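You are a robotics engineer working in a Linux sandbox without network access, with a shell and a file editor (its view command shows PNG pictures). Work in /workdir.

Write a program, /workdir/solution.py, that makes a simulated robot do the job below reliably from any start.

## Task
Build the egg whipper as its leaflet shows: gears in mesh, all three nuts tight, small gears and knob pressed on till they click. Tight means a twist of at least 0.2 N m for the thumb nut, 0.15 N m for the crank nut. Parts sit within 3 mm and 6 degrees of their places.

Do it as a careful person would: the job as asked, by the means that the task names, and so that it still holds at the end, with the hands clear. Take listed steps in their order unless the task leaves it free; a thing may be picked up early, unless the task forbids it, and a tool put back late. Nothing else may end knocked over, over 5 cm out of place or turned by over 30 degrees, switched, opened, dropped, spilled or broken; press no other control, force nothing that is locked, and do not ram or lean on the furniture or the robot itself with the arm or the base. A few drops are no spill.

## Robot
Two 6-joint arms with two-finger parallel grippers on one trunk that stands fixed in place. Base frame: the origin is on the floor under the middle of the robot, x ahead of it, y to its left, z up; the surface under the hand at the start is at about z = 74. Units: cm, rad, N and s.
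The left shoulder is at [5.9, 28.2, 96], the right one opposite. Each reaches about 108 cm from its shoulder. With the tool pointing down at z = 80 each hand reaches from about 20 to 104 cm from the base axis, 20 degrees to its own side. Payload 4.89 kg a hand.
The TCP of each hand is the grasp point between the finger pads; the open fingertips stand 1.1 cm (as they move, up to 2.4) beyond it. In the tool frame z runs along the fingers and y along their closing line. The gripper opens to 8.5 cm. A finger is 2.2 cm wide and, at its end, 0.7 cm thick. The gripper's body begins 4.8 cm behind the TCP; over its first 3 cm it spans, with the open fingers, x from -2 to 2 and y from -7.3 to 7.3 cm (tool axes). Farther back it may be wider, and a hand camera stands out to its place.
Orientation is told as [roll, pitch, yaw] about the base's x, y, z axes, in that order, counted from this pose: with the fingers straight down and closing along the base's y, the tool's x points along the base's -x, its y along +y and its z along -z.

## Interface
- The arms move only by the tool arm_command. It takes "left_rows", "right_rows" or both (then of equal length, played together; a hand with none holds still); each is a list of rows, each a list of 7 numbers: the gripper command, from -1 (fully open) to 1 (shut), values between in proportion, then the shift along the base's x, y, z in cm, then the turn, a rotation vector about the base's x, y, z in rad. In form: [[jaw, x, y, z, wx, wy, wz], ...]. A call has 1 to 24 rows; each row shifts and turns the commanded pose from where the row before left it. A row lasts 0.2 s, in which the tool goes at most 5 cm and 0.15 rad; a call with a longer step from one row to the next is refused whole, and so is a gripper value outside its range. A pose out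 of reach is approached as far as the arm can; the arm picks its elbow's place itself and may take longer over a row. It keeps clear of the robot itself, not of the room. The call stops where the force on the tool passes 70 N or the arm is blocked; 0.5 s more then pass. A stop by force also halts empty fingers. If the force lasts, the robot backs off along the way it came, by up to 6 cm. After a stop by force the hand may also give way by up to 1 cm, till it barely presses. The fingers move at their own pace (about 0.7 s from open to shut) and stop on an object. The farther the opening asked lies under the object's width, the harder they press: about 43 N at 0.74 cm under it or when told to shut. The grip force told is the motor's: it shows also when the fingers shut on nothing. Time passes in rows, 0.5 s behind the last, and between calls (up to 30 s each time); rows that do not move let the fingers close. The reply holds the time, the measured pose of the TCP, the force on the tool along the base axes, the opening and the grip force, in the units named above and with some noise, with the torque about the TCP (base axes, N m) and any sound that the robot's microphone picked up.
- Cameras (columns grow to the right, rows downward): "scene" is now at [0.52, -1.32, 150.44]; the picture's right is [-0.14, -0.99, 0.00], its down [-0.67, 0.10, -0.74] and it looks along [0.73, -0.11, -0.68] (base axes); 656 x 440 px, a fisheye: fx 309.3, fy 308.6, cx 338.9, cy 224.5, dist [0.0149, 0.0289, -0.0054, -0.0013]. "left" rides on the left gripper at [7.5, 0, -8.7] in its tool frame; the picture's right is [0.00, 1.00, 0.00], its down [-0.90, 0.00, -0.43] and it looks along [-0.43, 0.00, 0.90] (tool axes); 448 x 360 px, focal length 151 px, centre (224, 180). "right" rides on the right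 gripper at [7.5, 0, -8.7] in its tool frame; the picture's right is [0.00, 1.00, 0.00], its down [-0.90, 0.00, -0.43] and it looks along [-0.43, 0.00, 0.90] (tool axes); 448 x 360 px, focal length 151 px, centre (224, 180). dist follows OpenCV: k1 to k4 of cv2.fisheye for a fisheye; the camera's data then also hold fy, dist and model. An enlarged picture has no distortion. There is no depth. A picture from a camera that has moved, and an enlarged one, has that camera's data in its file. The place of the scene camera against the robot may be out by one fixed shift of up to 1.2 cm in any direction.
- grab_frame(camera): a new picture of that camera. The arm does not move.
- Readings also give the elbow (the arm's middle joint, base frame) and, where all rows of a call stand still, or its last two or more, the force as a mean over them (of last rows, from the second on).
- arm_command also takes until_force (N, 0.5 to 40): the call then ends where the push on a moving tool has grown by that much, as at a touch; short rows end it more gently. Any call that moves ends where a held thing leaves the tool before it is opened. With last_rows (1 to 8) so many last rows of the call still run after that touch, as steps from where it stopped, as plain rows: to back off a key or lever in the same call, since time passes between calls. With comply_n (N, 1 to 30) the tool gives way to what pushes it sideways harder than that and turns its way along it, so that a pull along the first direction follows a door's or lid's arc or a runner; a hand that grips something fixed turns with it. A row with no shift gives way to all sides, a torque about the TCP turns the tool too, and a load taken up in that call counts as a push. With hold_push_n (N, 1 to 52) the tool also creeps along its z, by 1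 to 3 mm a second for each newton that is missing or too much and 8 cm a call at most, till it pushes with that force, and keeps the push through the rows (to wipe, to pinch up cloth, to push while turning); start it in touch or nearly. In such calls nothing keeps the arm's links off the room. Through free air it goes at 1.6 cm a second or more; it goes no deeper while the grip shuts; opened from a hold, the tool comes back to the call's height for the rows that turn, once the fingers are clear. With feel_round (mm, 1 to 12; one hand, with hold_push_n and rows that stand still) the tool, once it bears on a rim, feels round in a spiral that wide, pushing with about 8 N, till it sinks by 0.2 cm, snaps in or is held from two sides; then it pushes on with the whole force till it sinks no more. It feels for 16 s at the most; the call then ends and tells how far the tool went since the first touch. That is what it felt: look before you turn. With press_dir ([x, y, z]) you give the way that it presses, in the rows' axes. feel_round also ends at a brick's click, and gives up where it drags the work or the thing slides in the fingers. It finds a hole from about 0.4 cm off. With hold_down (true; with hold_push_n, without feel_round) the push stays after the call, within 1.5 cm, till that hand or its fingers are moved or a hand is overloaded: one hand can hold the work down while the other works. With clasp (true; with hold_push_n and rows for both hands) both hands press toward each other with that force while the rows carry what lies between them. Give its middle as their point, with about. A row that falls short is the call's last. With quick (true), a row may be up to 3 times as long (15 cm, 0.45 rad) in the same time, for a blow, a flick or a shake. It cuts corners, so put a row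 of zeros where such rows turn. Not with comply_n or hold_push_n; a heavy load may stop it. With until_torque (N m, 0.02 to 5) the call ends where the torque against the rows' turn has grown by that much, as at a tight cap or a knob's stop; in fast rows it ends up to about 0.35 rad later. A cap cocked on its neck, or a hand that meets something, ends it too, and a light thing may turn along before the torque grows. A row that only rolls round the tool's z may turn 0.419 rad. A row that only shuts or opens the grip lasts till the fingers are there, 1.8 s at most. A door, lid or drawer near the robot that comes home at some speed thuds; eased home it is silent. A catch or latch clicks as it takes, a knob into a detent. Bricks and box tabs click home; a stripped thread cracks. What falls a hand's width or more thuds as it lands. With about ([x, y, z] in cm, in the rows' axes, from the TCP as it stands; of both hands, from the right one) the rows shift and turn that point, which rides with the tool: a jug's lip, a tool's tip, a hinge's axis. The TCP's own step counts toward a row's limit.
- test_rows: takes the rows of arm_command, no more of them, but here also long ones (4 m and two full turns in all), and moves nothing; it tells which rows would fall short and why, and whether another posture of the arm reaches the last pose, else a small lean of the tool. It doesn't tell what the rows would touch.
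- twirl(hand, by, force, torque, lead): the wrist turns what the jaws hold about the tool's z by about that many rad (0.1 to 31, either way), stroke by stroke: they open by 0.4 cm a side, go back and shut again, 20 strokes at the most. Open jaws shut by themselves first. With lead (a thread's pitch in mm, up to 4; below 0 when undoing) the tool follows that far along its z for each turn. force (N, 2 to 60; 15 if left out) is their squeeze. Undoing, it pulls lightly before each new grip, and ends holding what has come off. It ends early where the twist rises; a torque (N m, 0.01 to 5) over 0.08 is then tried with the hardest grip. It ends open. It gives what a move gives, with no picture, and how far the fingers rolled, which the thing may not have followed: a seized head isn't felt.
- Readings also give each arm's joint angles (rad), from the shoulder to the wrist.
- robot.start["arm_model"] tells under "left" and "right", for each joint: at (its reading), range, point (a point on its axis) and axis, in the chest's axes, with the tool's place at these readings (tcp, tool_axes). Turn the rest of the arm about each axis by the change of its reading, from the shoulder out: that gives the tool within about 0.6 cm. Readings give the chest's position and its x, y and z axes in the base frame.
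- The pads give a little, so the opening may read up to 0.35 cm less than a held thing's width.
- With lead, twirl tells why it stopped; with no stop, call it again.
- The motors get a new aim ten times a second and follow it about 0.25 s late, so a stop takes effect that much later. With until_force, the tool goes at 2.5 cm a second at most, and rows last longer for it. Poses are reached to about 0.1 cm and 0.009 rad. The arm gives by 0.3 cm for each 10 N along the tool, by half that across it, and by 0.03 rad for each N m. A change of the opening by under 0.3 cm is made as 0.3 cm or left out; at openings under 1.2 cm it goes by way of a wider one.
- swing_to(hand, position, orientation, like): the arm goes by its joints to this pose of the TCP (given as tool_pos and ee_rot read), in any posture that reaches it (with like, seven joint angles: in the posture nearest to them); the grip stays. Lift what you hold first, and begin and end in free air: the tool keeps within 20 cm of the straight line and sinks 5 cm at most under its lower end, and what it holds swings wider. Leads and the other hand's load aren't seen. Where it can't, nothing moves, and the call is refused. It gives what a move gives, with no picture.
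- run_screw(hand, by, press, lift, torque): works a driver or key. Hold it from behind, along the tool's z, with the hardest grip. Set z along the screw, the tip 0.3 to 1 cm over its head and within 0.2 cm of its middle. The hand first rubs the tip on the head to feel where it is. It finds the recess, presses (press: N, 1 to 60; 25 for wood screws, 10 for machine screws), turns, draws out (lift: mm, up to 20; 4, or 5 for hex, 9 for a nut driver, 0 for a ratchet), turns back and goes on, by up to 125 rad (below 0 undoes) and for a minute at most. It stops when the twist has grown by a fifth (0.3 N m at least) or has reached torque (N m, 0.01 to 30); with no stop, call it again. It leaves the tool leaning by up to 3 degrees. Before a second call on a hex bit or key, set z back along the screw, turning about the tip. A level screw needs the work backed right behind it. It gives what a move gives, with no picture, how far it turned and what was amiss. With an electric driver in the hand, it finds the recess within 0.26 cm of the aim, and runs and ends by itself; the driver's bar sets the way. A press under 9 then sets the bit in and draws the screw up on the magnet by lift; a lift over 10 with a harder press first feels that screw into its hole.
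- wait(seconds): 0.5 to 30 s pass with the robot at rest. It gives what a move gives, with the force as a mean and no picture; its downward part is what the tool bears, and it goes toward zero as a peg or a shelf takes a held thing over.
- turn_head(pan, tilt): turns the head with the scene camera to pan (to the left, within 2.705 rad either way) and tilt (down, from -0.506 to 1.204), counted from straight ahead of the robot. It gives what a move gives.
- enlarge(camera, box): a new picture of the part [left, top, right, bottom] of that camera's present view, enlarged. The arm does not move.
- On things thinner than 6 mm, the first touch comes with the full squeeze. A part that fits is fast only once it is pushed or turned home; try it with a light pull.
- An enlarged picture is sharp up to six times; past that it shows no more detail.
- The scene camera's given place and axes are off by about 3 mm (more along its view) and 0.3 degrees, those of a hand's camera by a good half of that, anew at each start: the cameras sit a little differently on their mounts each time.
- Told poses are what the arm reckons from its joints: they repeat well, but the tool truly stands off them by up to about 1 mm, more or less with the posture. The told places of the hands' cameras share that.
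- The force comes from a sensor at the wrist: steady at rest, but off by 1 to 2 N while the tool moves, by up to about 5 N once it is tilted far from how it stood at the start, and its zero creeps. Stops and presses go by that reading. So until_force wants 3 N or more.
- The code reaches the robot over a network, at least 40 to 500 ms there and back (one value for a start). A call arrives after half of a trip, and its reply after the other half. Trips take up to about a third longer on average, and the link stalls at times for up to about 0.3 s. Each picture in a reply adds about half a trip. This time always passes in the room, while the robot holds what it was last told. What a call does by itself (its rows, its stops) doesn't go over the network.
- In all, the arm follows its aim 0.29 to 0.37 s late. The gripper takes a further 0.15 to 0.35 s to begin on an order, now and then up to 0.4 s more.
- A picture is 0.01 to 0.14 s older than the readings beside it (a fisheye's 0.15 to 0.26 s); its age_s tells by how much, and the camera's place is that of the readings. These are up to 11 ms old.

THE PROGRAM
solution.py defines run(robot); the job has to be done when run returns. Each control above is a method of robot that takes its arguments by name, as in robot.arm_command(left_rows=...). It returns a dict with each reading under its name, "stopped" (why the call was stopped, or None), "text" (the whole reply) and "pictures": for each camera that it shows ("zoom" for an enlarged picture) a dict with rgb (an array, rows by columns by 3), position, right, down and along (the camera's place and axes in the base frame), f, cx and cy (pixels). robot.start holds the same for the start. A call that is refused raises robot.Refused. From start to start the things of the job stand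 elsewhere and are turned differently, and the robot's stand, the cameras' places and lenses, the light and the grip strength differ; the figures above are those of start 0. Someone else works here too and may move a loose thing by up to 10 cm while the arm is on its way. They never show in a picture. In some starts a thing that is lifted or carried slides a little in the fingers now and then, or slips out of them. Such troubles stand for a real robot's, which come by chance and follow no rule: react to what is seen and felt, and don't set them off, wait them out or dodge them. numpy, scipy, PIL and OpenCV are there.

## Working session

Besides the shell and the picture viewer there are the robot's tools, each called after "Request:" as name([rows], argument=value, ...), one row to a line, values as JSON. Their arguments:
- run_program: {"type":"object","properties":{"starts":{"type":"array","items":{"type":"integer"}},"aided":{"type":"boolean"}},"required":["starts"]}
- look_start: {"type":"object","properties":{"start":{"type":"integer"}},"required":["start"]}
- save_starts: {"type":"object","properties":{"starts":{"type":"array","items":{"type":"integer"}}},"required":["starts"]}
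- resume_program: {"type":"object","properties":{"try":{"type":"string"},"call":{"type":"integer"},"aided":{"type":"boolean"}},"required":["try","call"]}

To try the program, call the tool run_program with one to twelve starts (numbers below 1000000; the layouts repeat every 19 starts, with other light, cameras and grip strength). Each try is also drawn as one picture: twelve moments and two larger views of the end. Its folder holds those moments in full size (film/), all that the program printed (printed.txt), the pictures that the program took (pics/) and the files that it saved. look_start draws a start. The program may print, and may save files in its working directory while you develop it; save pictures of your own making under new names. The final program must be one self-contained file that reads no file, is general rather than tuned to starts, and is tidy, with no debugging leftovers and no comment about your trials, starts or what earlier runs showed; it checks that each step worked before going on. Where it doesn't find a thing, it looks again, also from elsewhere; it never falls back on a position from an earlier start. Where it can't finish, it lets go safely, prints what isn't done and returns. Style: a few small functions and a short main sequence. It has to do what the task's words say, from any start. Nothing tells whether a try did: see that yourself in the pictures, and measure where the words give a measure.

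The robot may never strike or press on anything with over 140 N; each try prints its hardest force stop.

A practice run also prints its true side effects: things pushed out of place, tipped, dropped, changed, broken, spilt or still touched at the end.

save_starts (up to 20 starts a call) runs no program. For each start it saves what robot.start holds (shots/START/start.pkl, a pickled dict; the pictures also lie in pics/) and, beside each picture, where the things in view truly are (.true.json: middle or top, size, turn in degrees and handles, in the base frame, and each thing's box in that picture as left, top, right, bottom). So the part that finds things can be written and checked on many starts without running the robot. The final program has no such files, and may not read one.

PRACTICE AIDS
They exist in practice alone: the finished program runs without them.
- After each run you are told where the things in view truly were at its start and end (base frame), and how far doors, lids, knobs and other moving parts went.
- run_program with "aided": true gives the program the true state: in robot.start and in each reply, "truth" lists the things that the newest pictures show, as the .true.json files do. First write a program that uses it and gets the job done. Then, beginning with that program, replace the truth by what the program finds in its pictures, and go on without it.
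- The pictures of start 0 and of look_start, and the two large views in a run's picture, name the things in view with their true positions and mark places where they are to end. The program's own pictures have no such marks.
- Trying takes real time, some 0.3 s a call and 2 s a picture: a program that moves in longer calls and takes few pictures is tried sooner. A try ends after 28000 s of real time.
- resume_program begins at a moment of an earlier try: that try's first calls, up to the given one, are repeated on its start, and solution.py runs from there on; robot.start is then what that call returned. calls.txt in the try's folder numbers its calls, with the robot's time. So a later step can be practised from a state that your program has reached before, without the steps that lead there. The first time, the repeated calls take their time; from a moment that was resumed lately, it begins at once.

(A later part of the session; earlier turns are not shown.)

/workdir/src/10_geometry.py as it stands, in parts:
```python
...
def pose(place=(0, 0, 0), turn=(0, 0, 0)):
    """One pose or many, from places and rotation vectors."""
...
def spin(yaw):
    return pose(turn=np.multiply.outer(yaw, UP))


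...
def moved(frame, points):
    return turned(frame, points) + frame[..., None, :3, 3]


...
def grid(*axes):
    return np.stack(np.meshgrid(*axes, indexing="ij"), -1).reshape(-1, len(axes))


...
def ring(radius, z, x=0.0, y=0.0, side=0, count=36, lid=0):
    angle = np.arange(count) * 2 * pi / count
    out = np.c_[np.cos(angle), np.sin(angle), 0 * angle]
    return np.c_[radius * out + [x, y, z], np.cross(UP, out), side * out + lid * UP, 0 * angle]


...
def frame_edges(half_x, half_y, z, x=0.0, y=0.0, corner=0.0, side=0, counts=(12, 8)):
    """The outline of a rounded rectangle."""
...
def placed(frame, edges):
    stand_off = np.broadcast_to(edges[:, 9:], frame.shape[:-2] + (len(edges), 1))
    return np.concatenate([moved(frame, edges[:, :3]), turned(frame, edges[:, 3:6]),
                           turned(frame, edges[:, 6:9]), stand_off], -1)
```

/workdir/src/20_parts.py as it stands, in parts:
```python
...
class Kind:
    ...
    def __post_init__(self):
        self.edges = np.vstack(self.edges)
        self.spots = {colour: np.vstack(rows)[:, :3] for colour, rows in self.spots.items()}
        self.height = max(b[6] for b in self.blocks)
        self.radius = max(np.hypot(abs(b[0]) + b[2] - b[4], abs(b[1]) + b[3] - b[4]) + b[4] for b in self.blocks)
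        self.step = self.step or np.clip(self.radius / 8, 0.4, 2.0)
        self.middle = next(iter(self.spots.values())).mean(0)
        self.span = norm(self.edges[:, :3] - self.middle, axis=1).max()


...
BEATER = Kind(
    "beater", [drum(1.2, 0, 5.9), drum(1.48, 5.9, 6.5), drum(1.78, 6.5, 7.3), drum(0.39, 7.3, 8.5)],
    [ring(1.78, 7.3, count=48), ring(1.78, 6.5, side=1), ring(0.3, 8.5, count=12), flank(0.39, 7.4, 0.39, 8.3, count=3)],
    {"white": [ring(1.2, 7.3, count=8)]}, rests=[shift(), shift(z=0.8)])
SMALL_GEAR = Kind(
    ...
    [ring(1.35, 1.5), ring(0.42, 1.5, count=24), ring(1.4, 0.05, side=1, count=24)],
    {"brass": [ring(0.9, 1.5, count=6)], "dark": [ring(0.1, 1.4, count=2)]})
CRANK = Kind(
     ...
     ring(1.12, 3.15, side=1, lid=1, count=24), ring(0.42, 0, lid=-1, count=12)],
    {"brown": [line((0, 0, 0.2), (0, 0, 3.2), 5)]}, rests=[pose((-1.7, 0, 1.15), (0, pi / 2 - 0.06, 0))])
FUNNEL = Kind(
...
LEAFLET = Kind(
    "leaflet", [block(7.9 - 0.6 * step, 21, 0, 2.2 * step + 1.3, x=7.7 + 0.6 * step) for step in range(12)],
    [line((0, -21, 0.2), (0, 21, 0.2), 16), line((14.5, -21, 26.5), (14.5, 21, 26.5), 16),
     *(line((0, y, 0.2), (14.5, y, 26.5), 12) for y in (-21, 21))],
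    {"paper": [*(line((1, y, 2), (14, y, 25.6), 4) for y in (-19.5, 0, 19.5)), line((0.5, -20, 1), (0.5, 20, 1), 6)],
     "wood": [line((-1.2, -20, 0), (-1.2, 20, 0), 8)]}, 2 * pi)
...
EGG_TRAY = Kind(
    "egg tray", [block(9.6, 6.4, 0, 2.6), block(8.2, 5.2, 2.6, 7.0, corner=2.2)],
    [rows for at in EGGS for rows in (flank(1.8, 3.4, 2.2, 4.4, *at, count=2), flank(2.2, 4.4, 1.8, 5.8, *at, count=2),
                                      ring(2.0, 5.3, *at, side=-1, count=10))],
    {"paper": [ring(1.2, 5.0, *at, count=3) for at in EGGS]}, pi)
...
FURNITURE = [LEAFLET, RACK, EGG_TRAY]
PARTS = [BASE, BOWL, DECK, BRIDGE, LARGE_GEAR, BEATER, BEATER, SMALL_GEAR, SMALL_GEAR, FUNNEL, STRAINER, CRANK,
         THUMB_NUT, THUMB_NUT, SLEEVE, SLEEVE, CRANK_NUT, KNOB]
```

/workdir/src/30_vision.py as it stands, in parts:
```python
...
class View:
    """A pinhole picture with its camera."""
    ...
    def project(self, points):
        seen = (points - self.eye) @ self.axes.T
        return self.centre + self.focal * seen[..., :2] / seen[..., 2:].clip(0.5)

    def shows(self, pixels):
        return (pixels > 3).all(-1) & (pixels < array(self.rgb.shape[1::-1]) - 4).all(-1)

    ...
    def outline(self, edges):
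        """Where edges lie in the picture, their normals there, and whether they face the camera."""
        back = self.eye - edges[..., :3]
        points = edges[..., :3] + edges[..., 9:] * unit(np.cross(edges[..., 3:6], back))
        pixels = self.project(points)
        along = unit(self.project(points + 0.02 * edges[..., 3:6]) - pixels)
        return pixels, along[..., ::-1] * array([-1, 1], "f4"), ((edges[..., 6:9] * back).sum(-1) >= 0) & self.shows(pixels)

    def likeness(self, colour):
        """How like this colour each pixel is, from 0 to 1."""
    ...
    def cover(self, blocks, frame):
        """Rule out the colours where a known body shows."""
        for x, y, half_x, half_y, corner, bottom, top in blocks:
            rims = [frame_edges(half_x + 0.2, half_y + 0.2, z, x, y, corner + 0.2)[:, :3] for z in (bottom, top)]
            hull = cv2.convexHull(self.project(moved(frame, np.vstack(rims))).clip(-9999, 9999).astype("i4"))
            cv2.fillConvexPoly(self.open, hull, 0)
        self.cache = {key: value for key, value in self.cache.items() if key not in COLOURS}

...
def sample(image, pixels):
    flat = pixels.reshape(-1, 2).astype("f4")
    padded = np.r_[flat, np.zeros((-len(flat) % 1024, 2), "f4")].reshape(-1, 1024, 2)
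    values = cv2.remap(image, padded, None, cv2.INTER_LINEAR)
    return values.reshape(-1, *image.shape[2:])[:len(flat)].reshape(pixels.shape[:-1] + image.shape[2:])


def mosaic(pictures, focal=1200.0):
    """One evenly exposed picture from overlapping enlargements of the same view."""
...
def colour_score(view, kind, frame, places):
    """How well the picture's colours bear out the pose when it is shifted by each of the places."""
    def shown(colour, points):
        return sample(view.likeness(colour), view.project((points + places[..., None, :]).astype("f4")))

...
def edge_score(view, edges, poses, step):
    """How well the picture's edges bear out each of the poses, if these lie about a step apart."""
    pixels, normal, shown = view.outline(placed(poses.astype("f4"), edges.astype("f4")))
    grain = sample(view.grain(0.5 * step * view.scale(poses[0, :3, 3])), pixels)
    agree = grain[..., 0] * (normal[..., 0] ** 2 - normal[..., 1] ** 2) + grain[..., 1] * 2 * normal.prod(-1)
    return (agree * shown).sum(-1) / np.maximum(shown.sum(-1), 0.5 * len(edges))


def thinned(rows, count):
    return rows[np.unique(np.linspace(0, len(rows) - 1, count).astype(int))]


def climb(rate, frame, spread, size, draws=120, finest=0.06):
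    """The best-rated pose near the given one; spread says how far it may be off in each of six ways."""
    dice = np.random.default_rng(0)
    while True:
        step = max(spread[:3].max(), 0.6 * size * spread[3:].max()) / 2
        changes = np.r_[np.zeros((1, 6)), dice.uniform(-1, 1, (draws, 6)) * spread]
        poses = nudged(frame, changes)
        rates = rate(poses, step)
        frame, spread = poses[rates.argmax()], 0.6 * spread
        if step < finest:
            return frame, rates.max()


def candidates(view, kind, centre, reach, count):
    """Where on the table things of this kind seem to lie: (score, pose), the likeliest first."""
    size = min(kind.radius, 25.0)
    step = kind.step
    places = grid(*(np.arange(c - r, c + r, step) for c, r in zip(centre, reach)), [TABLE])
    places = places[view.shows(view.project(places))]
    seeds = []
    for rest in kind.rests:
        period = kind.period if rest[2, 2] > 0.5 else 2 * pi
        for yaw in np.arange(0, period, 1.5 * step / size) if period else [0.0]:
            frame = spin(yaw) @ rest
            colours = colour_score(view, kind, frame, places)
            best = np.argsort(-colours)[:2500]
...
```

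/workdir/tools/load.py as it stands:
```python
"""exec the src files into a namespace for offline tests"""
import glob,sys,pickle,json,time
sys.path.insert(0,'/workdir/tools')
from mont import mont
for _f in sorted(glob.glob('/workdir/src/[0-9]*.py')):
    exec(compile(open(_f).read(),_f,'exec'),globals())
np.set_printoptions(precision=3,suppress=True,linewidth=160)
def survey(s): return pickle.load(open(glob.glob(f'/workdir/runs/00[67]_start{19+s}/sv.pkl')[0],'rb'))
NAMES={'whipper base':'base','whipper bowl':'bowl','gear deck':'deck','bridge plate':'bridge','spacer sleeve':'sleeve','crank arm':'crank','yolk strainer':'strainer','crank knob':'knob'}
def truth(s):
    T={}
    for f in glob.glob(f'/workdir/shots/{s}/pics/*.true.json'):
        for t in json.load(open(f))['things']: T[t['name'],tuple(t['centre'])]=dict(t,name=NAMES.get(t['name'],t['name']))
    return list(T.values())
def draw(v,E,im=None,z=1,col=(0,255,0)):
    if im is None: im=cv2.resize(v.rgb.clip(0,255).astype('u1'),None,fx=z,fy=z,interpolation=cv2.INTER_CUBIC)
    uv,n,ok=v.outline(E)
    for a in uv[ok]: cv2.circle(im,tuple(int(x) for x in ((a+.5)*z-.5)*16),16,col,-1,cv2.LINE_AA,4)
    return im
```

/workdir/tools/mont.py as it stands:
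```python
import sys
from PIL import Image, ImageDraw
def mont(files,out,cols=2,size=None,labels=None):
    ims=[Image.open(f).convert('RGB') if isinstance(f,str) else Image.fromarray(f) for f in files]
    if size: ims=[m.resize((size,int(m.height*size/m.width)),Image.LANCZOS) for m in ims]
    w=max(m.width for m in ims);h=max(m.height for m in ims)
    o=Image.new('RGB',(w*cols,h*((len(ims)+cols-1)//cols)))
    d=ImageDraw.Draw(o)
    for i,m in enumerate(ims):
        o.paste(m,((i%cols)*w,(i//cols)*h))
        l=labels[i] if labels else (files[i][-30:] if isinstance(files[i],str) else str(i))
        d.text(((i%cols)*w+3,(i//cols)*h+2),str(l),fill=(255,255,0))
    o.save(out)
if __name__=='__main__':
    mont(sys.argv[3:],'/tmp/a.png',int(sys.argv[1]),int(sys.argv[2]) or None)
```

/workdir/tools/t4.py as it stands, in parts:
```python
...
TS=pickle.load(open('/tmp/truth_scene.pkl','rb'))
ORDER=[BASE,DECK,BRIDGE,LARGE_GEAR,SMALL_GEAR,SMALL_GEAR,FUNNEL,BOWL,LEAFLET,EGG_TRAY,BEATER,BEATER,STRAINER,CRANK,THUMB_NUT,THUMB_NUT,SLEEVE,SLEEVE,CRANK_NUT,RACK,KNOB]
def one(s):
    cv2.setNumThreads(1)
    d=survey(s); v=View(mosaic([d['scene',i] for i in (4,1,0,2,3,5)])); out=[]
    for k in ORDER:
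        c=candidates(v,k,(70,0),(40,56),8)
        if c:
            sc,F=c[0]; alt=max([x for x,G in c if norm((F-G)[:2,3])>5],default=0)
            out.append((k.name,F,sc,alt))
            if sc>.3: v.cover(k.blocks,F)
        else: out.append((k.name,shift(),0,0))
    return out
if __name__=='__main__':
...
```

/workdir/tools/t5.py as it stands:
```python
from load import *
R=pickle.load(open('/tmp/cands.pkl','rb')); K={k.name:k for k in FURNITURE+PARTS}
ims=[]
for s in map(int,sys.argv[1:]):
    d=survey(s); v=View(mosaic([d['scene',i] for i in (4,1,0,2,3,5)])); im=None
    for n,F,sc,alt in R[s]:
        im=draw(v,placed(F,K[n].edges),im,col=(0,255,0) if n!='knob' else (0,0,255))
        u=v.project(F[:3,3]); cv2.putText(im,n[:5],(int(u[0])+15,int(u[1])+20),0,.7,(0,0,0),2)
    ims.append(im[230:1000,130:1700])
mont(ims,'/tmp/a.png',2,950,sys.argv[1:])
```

View /tmp/a.png

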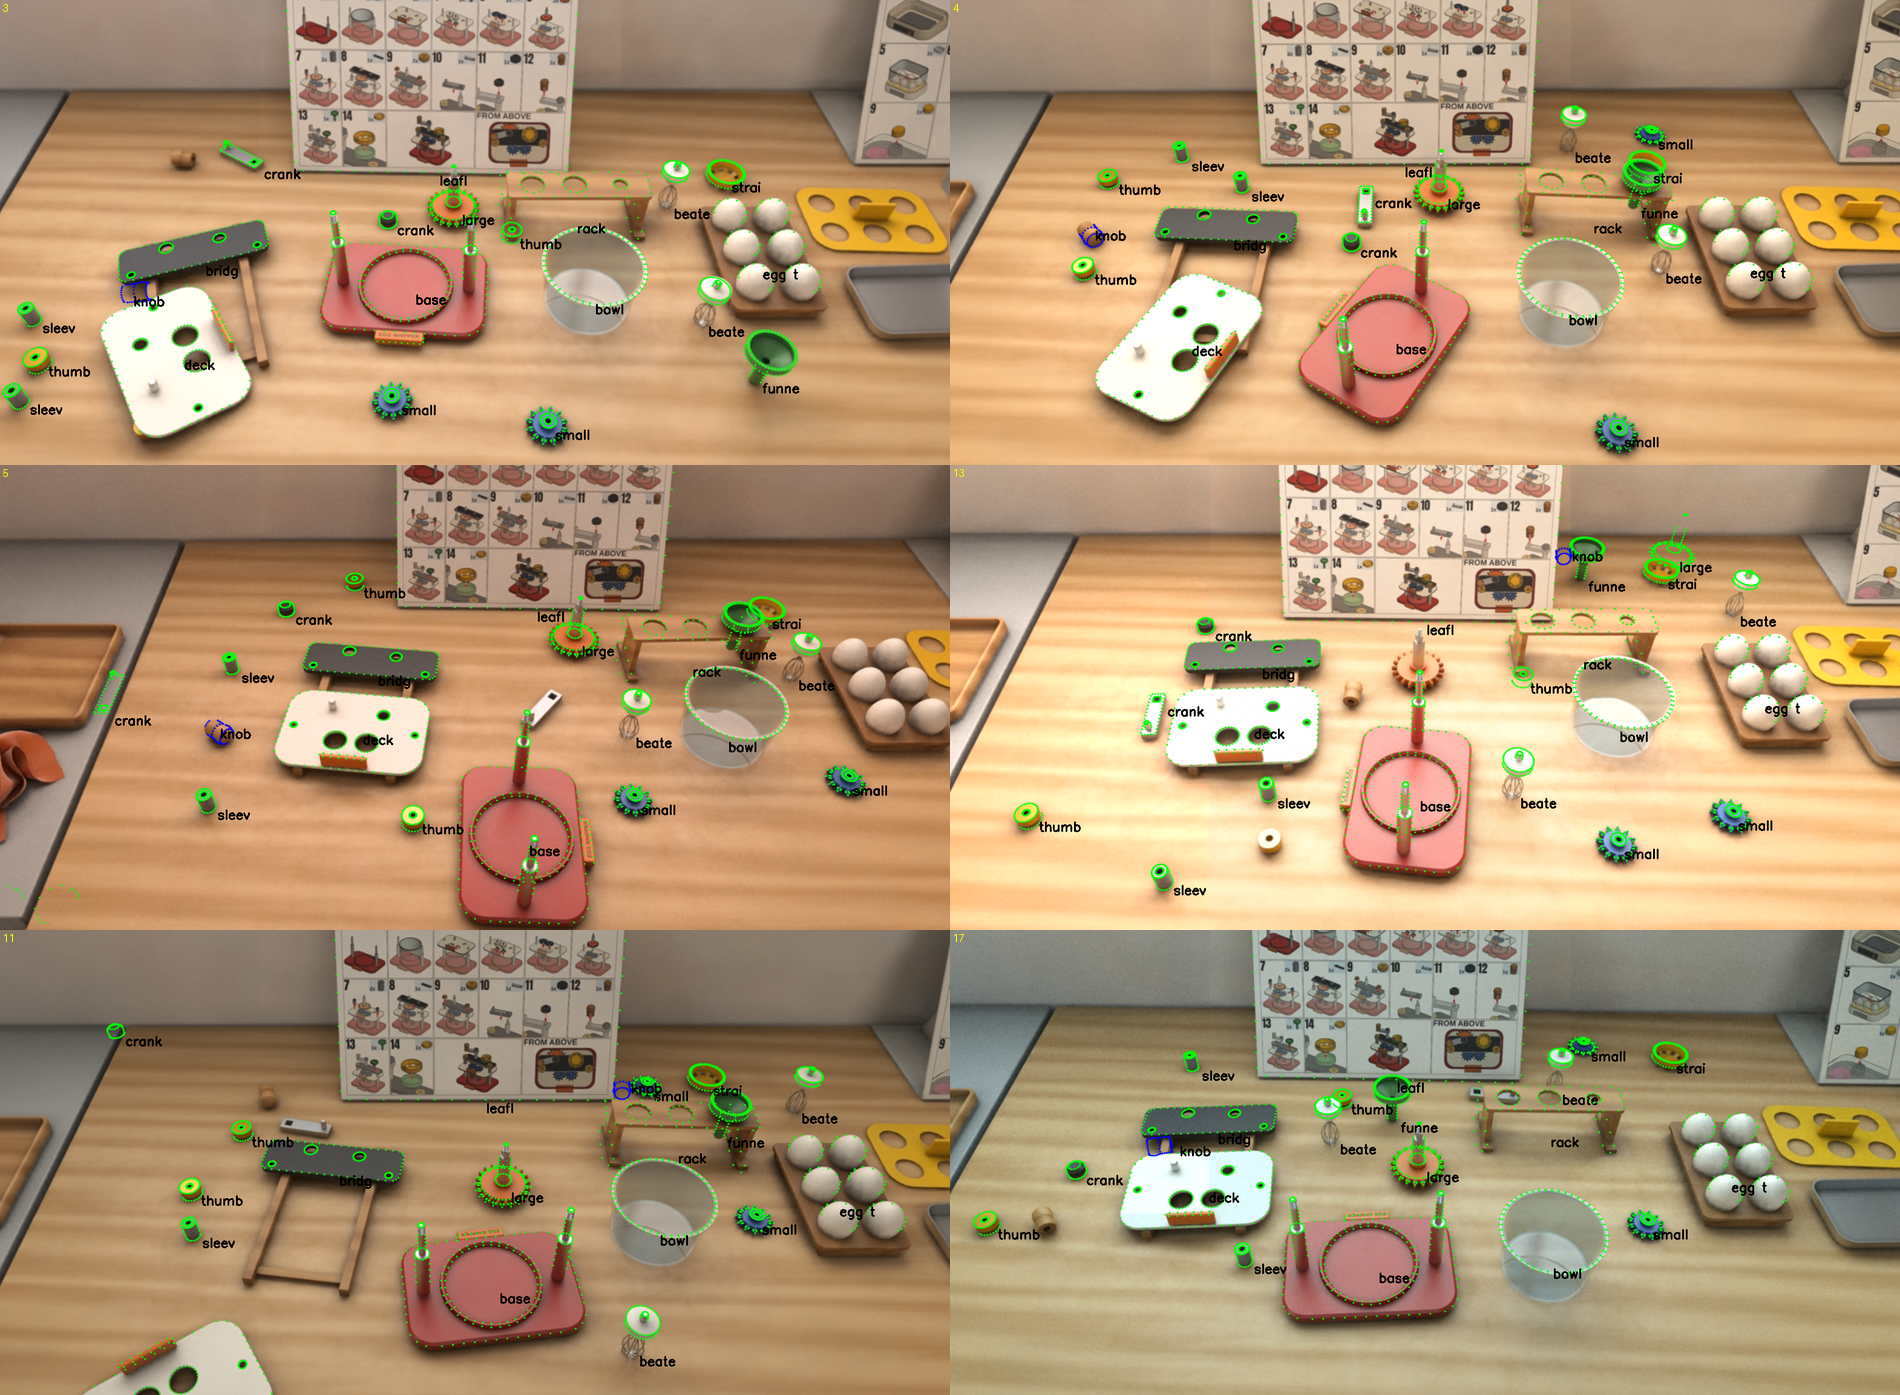

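```bash
cd /workdir && python3 - <<'EOF'
s=open('src/30_vision.py').read()
s=s.replace("return (agree * shown).sum(-1) / np.maximum(shown.sum(-1), 0.5 * len(edges))","return (agree * shown * sample(view.open, pixels)).sum(-1) / np.maximum(shown.sum(-1), 0.5 * len(edges))")
s=s.replace("rims = [frame_edges(half_x + 0.2, half_y + 0.2, z, x, y, corner + 0.2)[:, :3] for z in (bottom, top)]","rims = [frame_edges(half_x + 0.4, half_y + 0.4, z, x, y, corner + 0.4)[:, :3] for z in (bottom, top)]")
s=s.replace('"""Rule out the colours where a known body shows."""','"""Rule out the part of the picture where a known body shows."""')
s=s.replace("def candidates(view, kind, centre, reach, count):",'''def table_extent(view):
    """The lowest and highest x and y of the wooden top."""
    xs, ys = np.arange(20, 130, 0.5), np.arange(-64, 70, 0.5)
    wood = sample(view.likeness("wood"), view.project(grid(xs, ys, [TABLE]))).reshape(len(xs), -1) > 0.5
    _, labels, sizes, _ = cv2.connectedComponentsWithStats(cv2.erode(wood.astype("u1"), np.ones((5, 5))))
    rows, columns = np.nonzero(labels == 1 + sizes[1:, 4].argmax())
    return array([[xs[rows.min()] - 1, ys[columns.min()] - 1], [xs[rows.max()] + 1, ys[columns.max()] + 1]])


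def candidates(view, kind, area, count=8):''')
s=s.replace("places = grid(*(np.arange(c - r, c + r, step) for c, r in zip(centre, reach)), [TABLE])","places = grid(*(np.arange(low, high, step) for low, high in area.T), [TABLE])")
open('src/30_vision.py','w').write(s)
s=open('tools/t4.py').read()
s=s.replace("LEAFLET,EGG_TRAY,BEATER,BEATER,","EGG_TRAY,BEATER,BEATER,LEAFLET,").replace("(70,0),(40,56),8","A").replace("; out=[]","; out=[]; A=table_extent(v); print(s,A.ravel())")
open('tools/t4.py','w').write(s)
EOF
cd tools && export OMP_NUM_THREADS=1 OPENBLAS_NUM_THREADS=1 && time python3 t4.py && python3 t5.py 2 6 8 12 14 16
```

```text
3 [ 25.5 -65.  104.   64.5]
4 [ 25.5 -65.  104.   59. ]
5 [ 25.5 -65.  108.5  45.5]
6 [ 25.  -65.  116.   56.5]
7 [ 25.5 -65.  103.   54. ]
8 [ 25.5 -65.  114.   59. ]
15 [ 25.5 -65.  108.   54. ]
16 [ 25.5 -65.  109.   54. ]
17 [ 25.5 -65.  108.5  60.5]
18 [ 25. -65. 104.  49.]
base        74/0  91/0  83/16 77/0  86/16 83/0  69/0  75/18 67/0  70/0  69/17 88/0  81/0  49/17 69/0  64/0 !75/0  74/0  87/0 
deck        99/26 99/25 99/21 99/27 99/24 99/31 99/17 96/18 99/18 99/23 99/21 99/28 99/35 99/0  99/25 99/24 99/20 99/24 99/22
bridge      89/29 97/35 98/37 98/35 93/25 93/29 95/50 99/26 95/28 94/30 93/27 99/28 99/29 93/33 95/31 93/27 90/35 94/30 97/30
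large gear  50/13 50/16 45/17 47/13 49/14 46/14 45/21 48/14 28/17 48/12 46/15 50/15 46/14!22/21 33/17 43/17 49/17 48/15 49/14
small gear  82/79 80/72 77/71 83/81 82/63 79/78 79/39 78/75 76/68 81/59 77/57 75/66 82/48 79/79 81/78 82/58 81/75 76/56 86/59
small gear  79/18 72/17 71/17 81/15 63/17 78/16 39/15 75/16 68/10 59/17 57/17 66/18 48/18 79/13 78/16 58/16 75/17 56/16 64/12
funnel      91/55 96/0  97/20 93/0 !88/0 !85/0 !74/65 96/0  93/0  96/0  87/0 !86/0  96/0  90/0 !83/0 !87/0  94/0  92/0 !83/0 
bowl        86/35 93/32 77/33 96/31 88/34 95/36 80/31 54/36 79/31 97/39 92/36 84/35 94/38 87/28 93/31 91/32 99/32 84/35 99/39
egg tray   ?69/34?65/32?61/29?73/26?67/28?63/32?62/24?67/33?67/24?68/33?67/33?67/32?70/36?63/36?70/35?62/28?64/29?63/28?66/33
beater      84/77 90/86 91/70 93/36 88/63 90/49 86/37 90/81 90/87 89/86 89/88 90/88 47/36 84/77 86/38 91/82 87/77 88/79 96/44
beater      77/36 86/37 70/34!36/35 63/34 49/30!37/29 81/33 87/37 86/32 88/35 88/41!36/35 77/30!38/35 82/37 77/38 79/32 44/36
leaflet    ?82/47?99/62?98/55?85/50?97/65?97/59?80/45?99/59?78/51?85/56?87/62?96/66?99/56?72/54?88/56?76/57?99/63?79/57?93/57
strainer    74/35 99/47 99/42 99/56!51/39?54/9  94/49 99/45 99/52 99/44 77/44 99/44 96/14 99/47!40/38 99/45 99/45 99/51 53/14
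crank       89/51 78/53 77/56 77/57!47/47 72/46!46/46 87/53 99/44!42/42!46/45 86/54 90/40!55/46!44/41!45/44 81/48!46/44 70/58
thumb nut   99/97!52/46 93/49 99/49 94/55 99/90 99/47 99/99 96/48 92/50 94/89 99/97 99/100!48/44 97/90 99/99 94/93 99/78 99/94
thumb nut   97/49!46/41?49/49?49/46!55/47 90/49!47/43 99/45!48/46!50/45 89/52 97/55 99/46!44/42 90/51 99/45 93/48 78/48 94/48
sleeve      99/85 99/98 71/51 90/88 88/78 83/76 63/48 89/73 95/92 99/89 94/88 99/95 94/85 73/57 99/99 90/88 81/81 93/90 95/91
sleeve      85/37 98/36 51/36 88/43 78/67 76/31 48/35 73/37 92/34 89/57 88/39 95/36 85/35!57/44 99/44 88/35 81/35 90/38 91/42
crank nut  ?93/37?99/48 99/40 99/49?99/50 96/26?98/49?99/47?99/50?97/35?98/47?43/37?99/33?99/49?93/33?99/48?99/46?98/46?99/31
rack       ?61/36?56/35?62/35?47/35?38/35?35/34?35/33?52/36?59/36?49/33?62/32?45/35?43/33?35/31?32/31?33/30?58/36?56/34?35/31
knob       ?54/43?53/52?53/52?59/57?60/55?66/52?54/54?59/53?53/52?57/53?61/54?53/49?42/40?72/59?52/39?52/52?55/55?55/54?47/42
real	2m11.318s
user	4m7.811s
sys	0m1.167s
```

View /tmp/a.png

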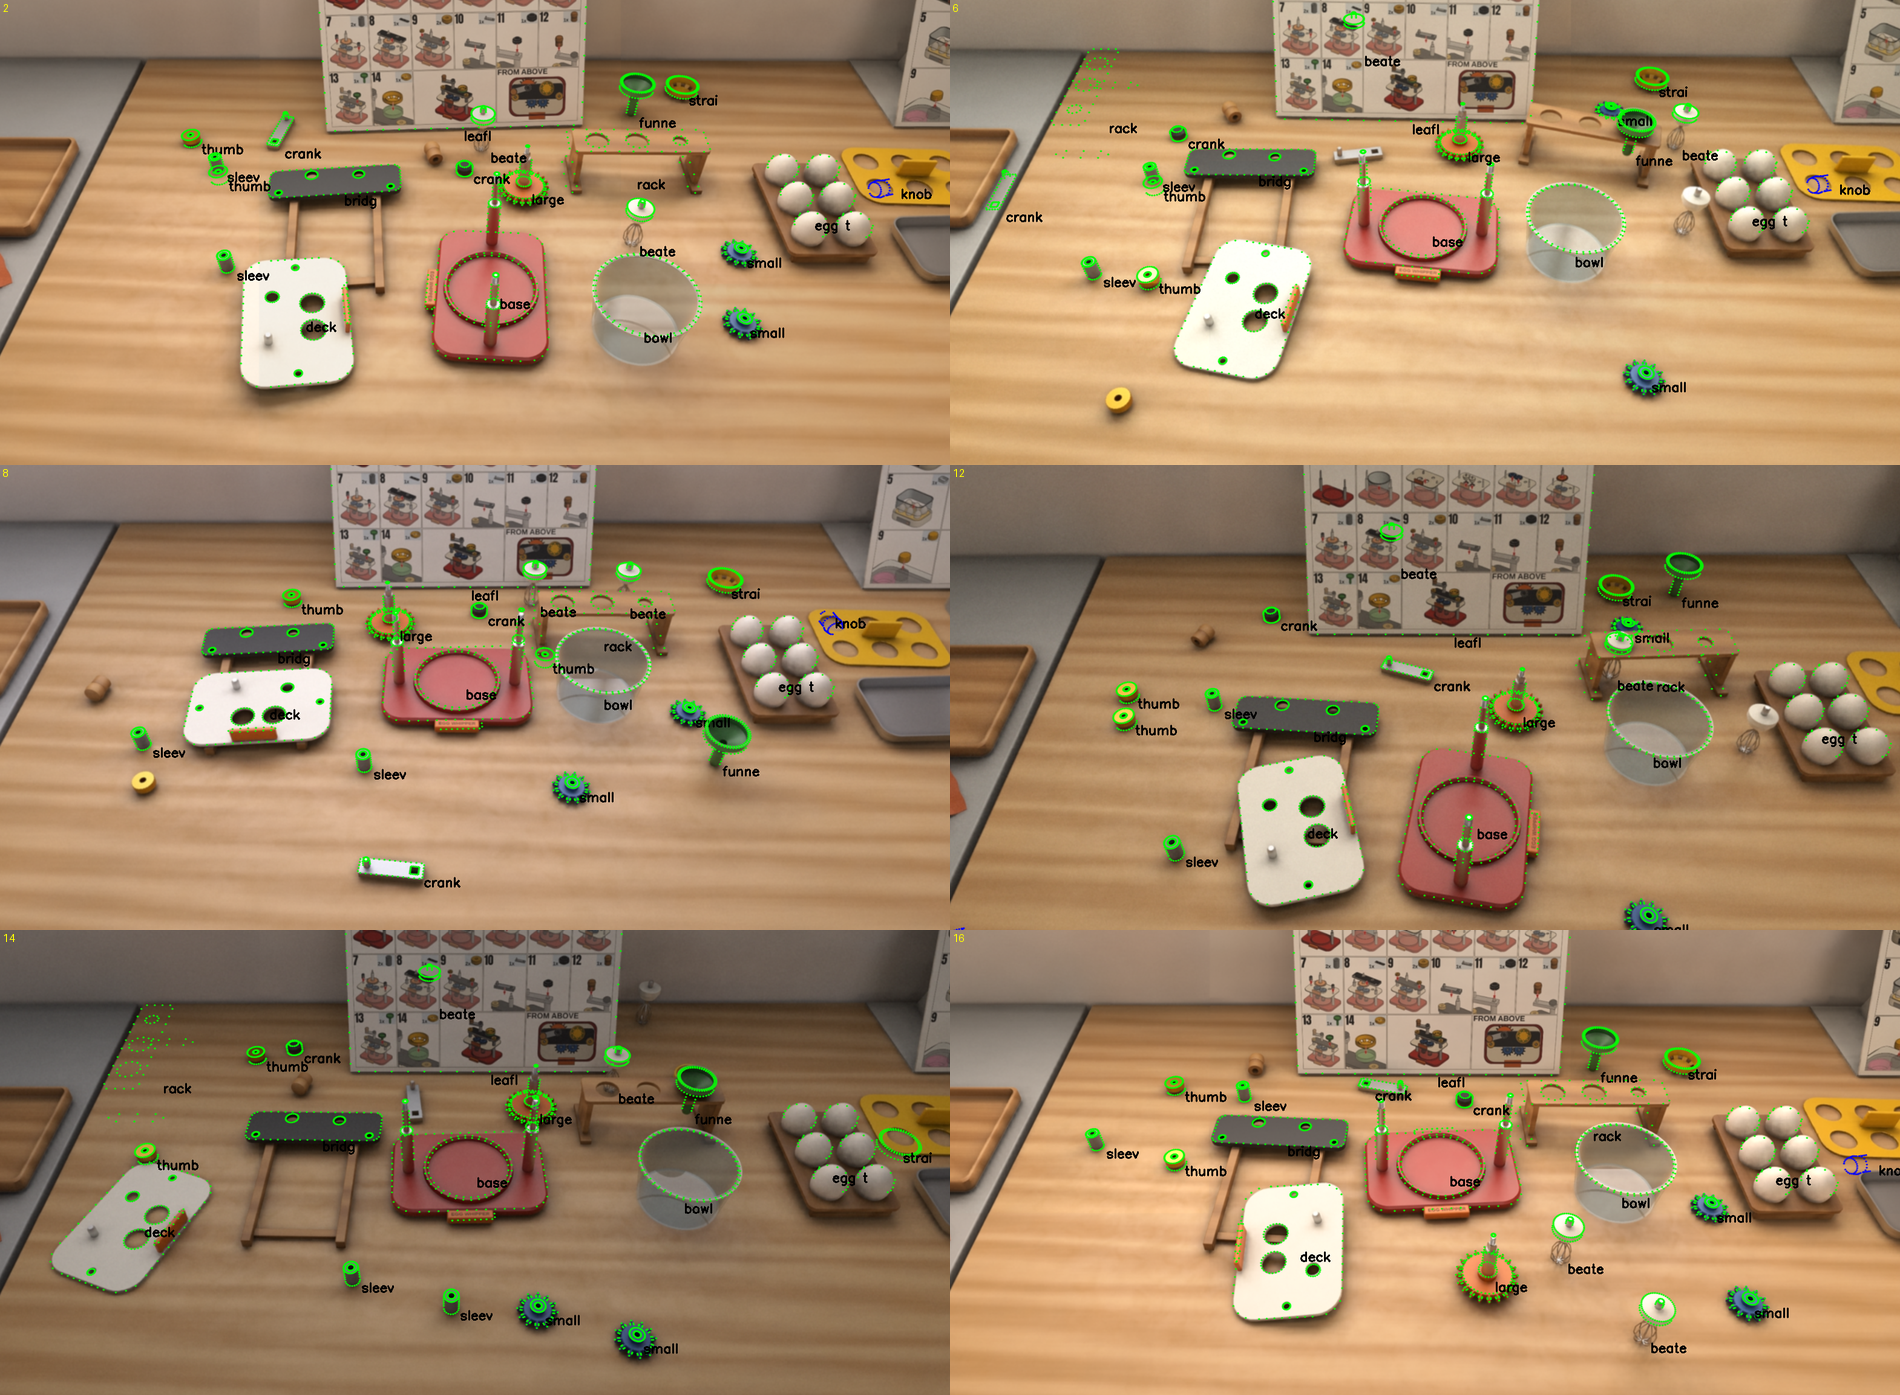

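```bash
cd /workdir && python3 - <<'EOF'
s=open('src/30_vision.py').read()
a=s.index('def table_extent'); 
s=s[:a]+'''def table_extent(view):
    """The lowest and highest x and y of the wooden top that the arms can work on."""
    xs, ys = np.arange(27, 130, 0.5), np.arange(-58, 70, 0.5)
    wood = sample(view.likeness("wood"), view.project(grid(xs, ys, [TABLE]))).reshape(len(xs), -1) > 0.5
    far = xs[wood[:, ys < 44].mean(1) > 0.2].max()
    return array([[xs[0], ys[0]], [far, ys[wood[xs < far].mean(0) > 0.65].max()]])


def distinct(rated, count, apart):
    """The best of the rated poses, leaving out those that nearly repeat a better one."""
    rates, poses = array([rate for rate, _ in rated]), array([frame for _, frame in rated])
    kept = []
    while len(kept) < count and (rates > 0).any():
        best = rates.argmax()
        kept.append(rated[best])
        rates[(norm(poses[:, :3, 3] - poses[best, :3, 3], axis=1) < apart)
              & (norm(poses[:, :3, :3] - poses[best, :3, :3], axis=(1, 2)) < 1.0)] = 0
    return kept


def candidates(view, kind, area, count=6):
    """Where on the table things of this kind seem to lie: (score, pose), the likeliest first."""
    step, size = kind.step, kind.span
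    places = grid(*(np.arange(low, high, step) for low, high in area.T), [TABLE])
    places = places[view.shows(view.project(places + kind.middle * UP))]
    seeds = []
    for rest in kind.rests:
        period = kind.period if rest[2, 2] > 0.5 else 2 * pi
        yaws = np.arange(0, period, 1.5 * step / size) if period else [0.0]
        for frame in spin(yaws) @ rest:
            colours = colour_score(view, kind, frame, places)
            best = np.argsort(-colours)[:max(2500, 40000 // len(yaws))]
            best = best[colours[best] > 0.3]
            if len(best):
                poses = pose(places[best]) @ frame
                rates = colours[best] * (0.15 + edge_score(view, thinned(kind.edges, 48), poses, step))
                seeds += [(rates[i], poses[i]) for i in np.argsort(-rates)[:400]]
    edges = thinned(kind.edges, 100)

    def rate(poses, step):
        return colour_score(view, kind, poses, np.zeros(3)) * (0.15 + edge_score(view, edges, poses, step))

    spread = array([step, step, 8 * kind.lean, kind.lean, kind.lean, step / size])
    seeds = [climb(rate, frame, spread, size, 24, step / 4) for _, frame in distinct(seeds, 6 * count, 2.5 * step)]
    seeds = [climb(rate, frame, spread / 2, size) for _, frame in distinct(seeds, count, 2.5 * step)]
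    return distinct(seeds, count, 2.5 * step)
'''
s=s.replace("return frame, rates.max()","return rates.max(), frame")
open('src/30_vision.py','w').write(s)
s=open('src/20_parts.py').read()
s=s.replace("np.clip(self.radius / 8, 0.4, 2.0)","np.clip(self.radius / 10, 0.3, 2.0)")
s=s.replace('''(0, pi / 2 - 0.06, 0))])''','''(0, pi / 2 - 0.06, 0))],
    step=0.4)''')
s=s.replace('''    {"white": [ring(1.2, 7.3, count=8)]}, rests''','''    {"ivory": [ring(1.2, 7.3, count=8)]}, rests''').replace('''    "brass": [''','''    "ivory": [(-0.3, -0.25, 0.16), (0.7, -0.12, 0.3)],
    "brass": [''')
open('src/20_parts.py','w').write(s)
s=open('tools/t4.py').read()
s=s.replace("EGG_TRAY,BEATER,BEATER,LEAFLET,","BEATER,BEATER,EGG_TRAY,LEAFLET,").replace("; print(s,A.ravel())","").replace("out.append((k.name,F,sc,alt))","out.append((k.name,F,sc,alt)); C[k.name]=c").replace("; out=[];","; out=[]; C={};").replace("    return out","    pickle.dump((C,A),open(f'/tmp/C{s}.pkl','wb')); return out")
open('tools/t4.py','w').write(s)
EOF
cat > tools/t6.py <<'EOF'
from load import *
K={k.name:k for k in FURNITURE+PARTS}; k=K[sys.argv[1]]; ims=[];lab=[]
for s in range(19):
    C,A=pickle.load(open(f'/tmp/C{s}.pkl','rb'))
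    d=survey(s); v=View(mosaic([d['scene',i] for i in (4,1,0,2,3,5)]))
    for sc,F in (C[k.name]*3)[:3]:
        u=v.project(moved(F,k.middle[None]))[0]; h=int(k.span*22)
        M=array([[150/2/h,0,0],[0,150/2/h,0]]); M[:,2]=75-u*75/h
        im=cv2.warpAffine(v.rgb,M,(150,150)).clip(0,255).astype('u1'); px,n,ok=v.outline(placed(F,k.edges))
        for a in px[ok]: cv2.circle(im,tuple(int(x*16) for x in a*75/h+M[:,2]),10,(0,255,0),-1,cv2.LINE_AA,4)
        ims.append(im); lab.append('%d: %.2f'%(s,sc))
    print(A.ravel(),end='')
mont(ims,'/tmp/a.png',12,None,lab)
EOF
cd tools && export OMP_NUM_THREADS=1 OPENBLAS_NUM_THREADS=1 && time python3 t4.py && python3 t6.py knob
```

```text
base        74/0  91/0  83/0  75/0  86/0  83/0  69/0  75/0  67/0  69/0  69/0  88/0  81/0  49/0  69/0  64/0 !75/0  74/0  87/0 
deck        84/25 99/27 99/22 99/27 99/24 99/20 99/19 99/23 99/0  98/28 99/0  99/26 99/36 99/23 99/25 99/26 97/22 99/0  90/23
bridge      96/31 96/35 95/34 98/35 99/35 95/35 92/36 99/34 95/33 96/34 91/33 93/34 99/33 95/35 95/34 87/31 96/32 95/34 98/40
large gear  50/15 50/16 44/17 48/14 49/0  46/15 45/21 49/15 29/17 48/0  47/15 50/15 45/14!22/22 33/17 45/18 49/17 48/16 49/0 
small gear  81/79 80/71 77/71 83/81 84/63 78/78 79/41 79/76 77/68 81/59 75/57 75/64 82/53 79/79 81/79 83/58 81/75 76/58 86/59
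small gear  79/18 71/17 71/17 81/15 63/17 78/15 41/15 76/17 68/0  59/17 57/17 64/18 53/17 79/0  79/16 58/16 75/17 58/16 59/16
funnel      91/55 95/0  97/52 81/0 !88/0 !84/0 !74/66 92/0  93/0  96/0  78/0 !84/0  94/53 91/56!83/0 !85/0  93/0  87/0 !83/0 
bowl        86/38 93/32 77/35 97/30 88/35 95/36 80/30 54/36 79/32 97/38 93/36 84/35 93/38 85/28 92/31 92/31 99/36 84/34 99/39
beater      90/87 90/87 91/76 94/92 92/90 90/88 90/86 91/84 90/88 89/89 89/89 90/90 95/56 87/77 87/70 91/87 87/82 89/81 96/91
beater      87/57 87/55 76/70 92/59 90/72 88/70 86/56 84/72 88/57 89/56 89/54 90/56!56/55 77/70 70/51 87/51 82/72 81/53 91/58
egg tray   ?69/34?66/31?61/32?74/36?68/0 ?32/30?62/31?67/32?67/0 ?68/33?67/33?67/33?46/30?64/36?70/0 ?63/31?64/29?63/30?66/33
leaflet    ?82/47?99/62?97/55?92/56?97/64?55/43?80/55?99/59?78/50?85/56?87/62?96/66?99/57?72/46?88/58?76/57?99/63?79/57?94/57
strainer    75/0  99/0  99/0  99/56!30/26?54/0  93/0  99/0  99/34 99/0  77/0  99/0  96/0  99/0 !13/12 99/0  99/0  99/50 53/14
crank       89/51 78/52 77/55 77/57 66/57 71/46!40/40 87/53 99/62 53/40 83/55 85/54 88/55 87/56 68/47!42/39 81/57!41/40 70/58
thumb nut   99/97 92/88 92/49 99/47 94/91 99/90 99/103 99/99 96/94 99/92 94/89 99/98 99/96 84/51 97/90 99/99 94/92 99/71 99/92
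thumb nut   97/49 88/51?49/49?47/45 91/49 90/49 99/47 99/48 94/50 92/48 89/52 98/55 96/46!51/48 90/51 99/45 92/48 71/54 92/47
sleeve      99/85 99/98 71/51 90/88 88/78 83/76 64/63 89/73 95/92 99/89 94/88 99/95 94/85 74/73 99/99 90/87 82/81 93/90 95/90
sleeve      85/38 98/36 51/33 88/42 78/42 76/31 63/34 73/37 92/32 89/38 88/38 95/36 85/35 73/44 99/34 87/34 81/34 90/38 90/41
crank nut  ?93/37?99/35 99/31 99/49?99/30 96/25?98/34?99/32?99/34?97/35?98/33?38/35?99/33?28/26?93/34?99/33?99/31?98/40?99/33
rack       ?61/36?55/36?62/35?47/35?42/38?36/34?41/35?53/36?58/36?54/35?62/32?45/35?50/33?46/35?36/34?34/33?58/36?56/34?35/31
knob       ?54/49?48/47?39/39?59/49?65/44?66/46?41/40?43/39?45/41?44/40?65/46?44/38?44/42?53/43?44/39?47/40?44/40?52/48?52/49
[ 27.  -58.  104.5  54. ][ 27. -58. 108.  55.][ 27.  -58.  129.5  54. ][ 27.  -58.  104.   64.5][ 27.  -58.  123.   58.5][ 27. -58. 129.  45.][ 27.  -58.  129.5  56.5][ 27. -58. 129.  54.][ 27. -58. 114.  59.][ 27.  -58.  103.5  54. ][ 27. -58. 107.  54.][ 27.  -58.  102.5  54. ][ 27.  -58.  103.5  49.5][ 27.  -58.  129.5  56. ][ 27.  -58.  109.   53.5][ 27.  -58.  108.   53.5][ 27. -58. 129.  54.][ 27. -58. 108.  60.][ 27. -58. 104.  49.]
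real	3m35.161s
user	6m49.299s
sys	0m4.878s
```

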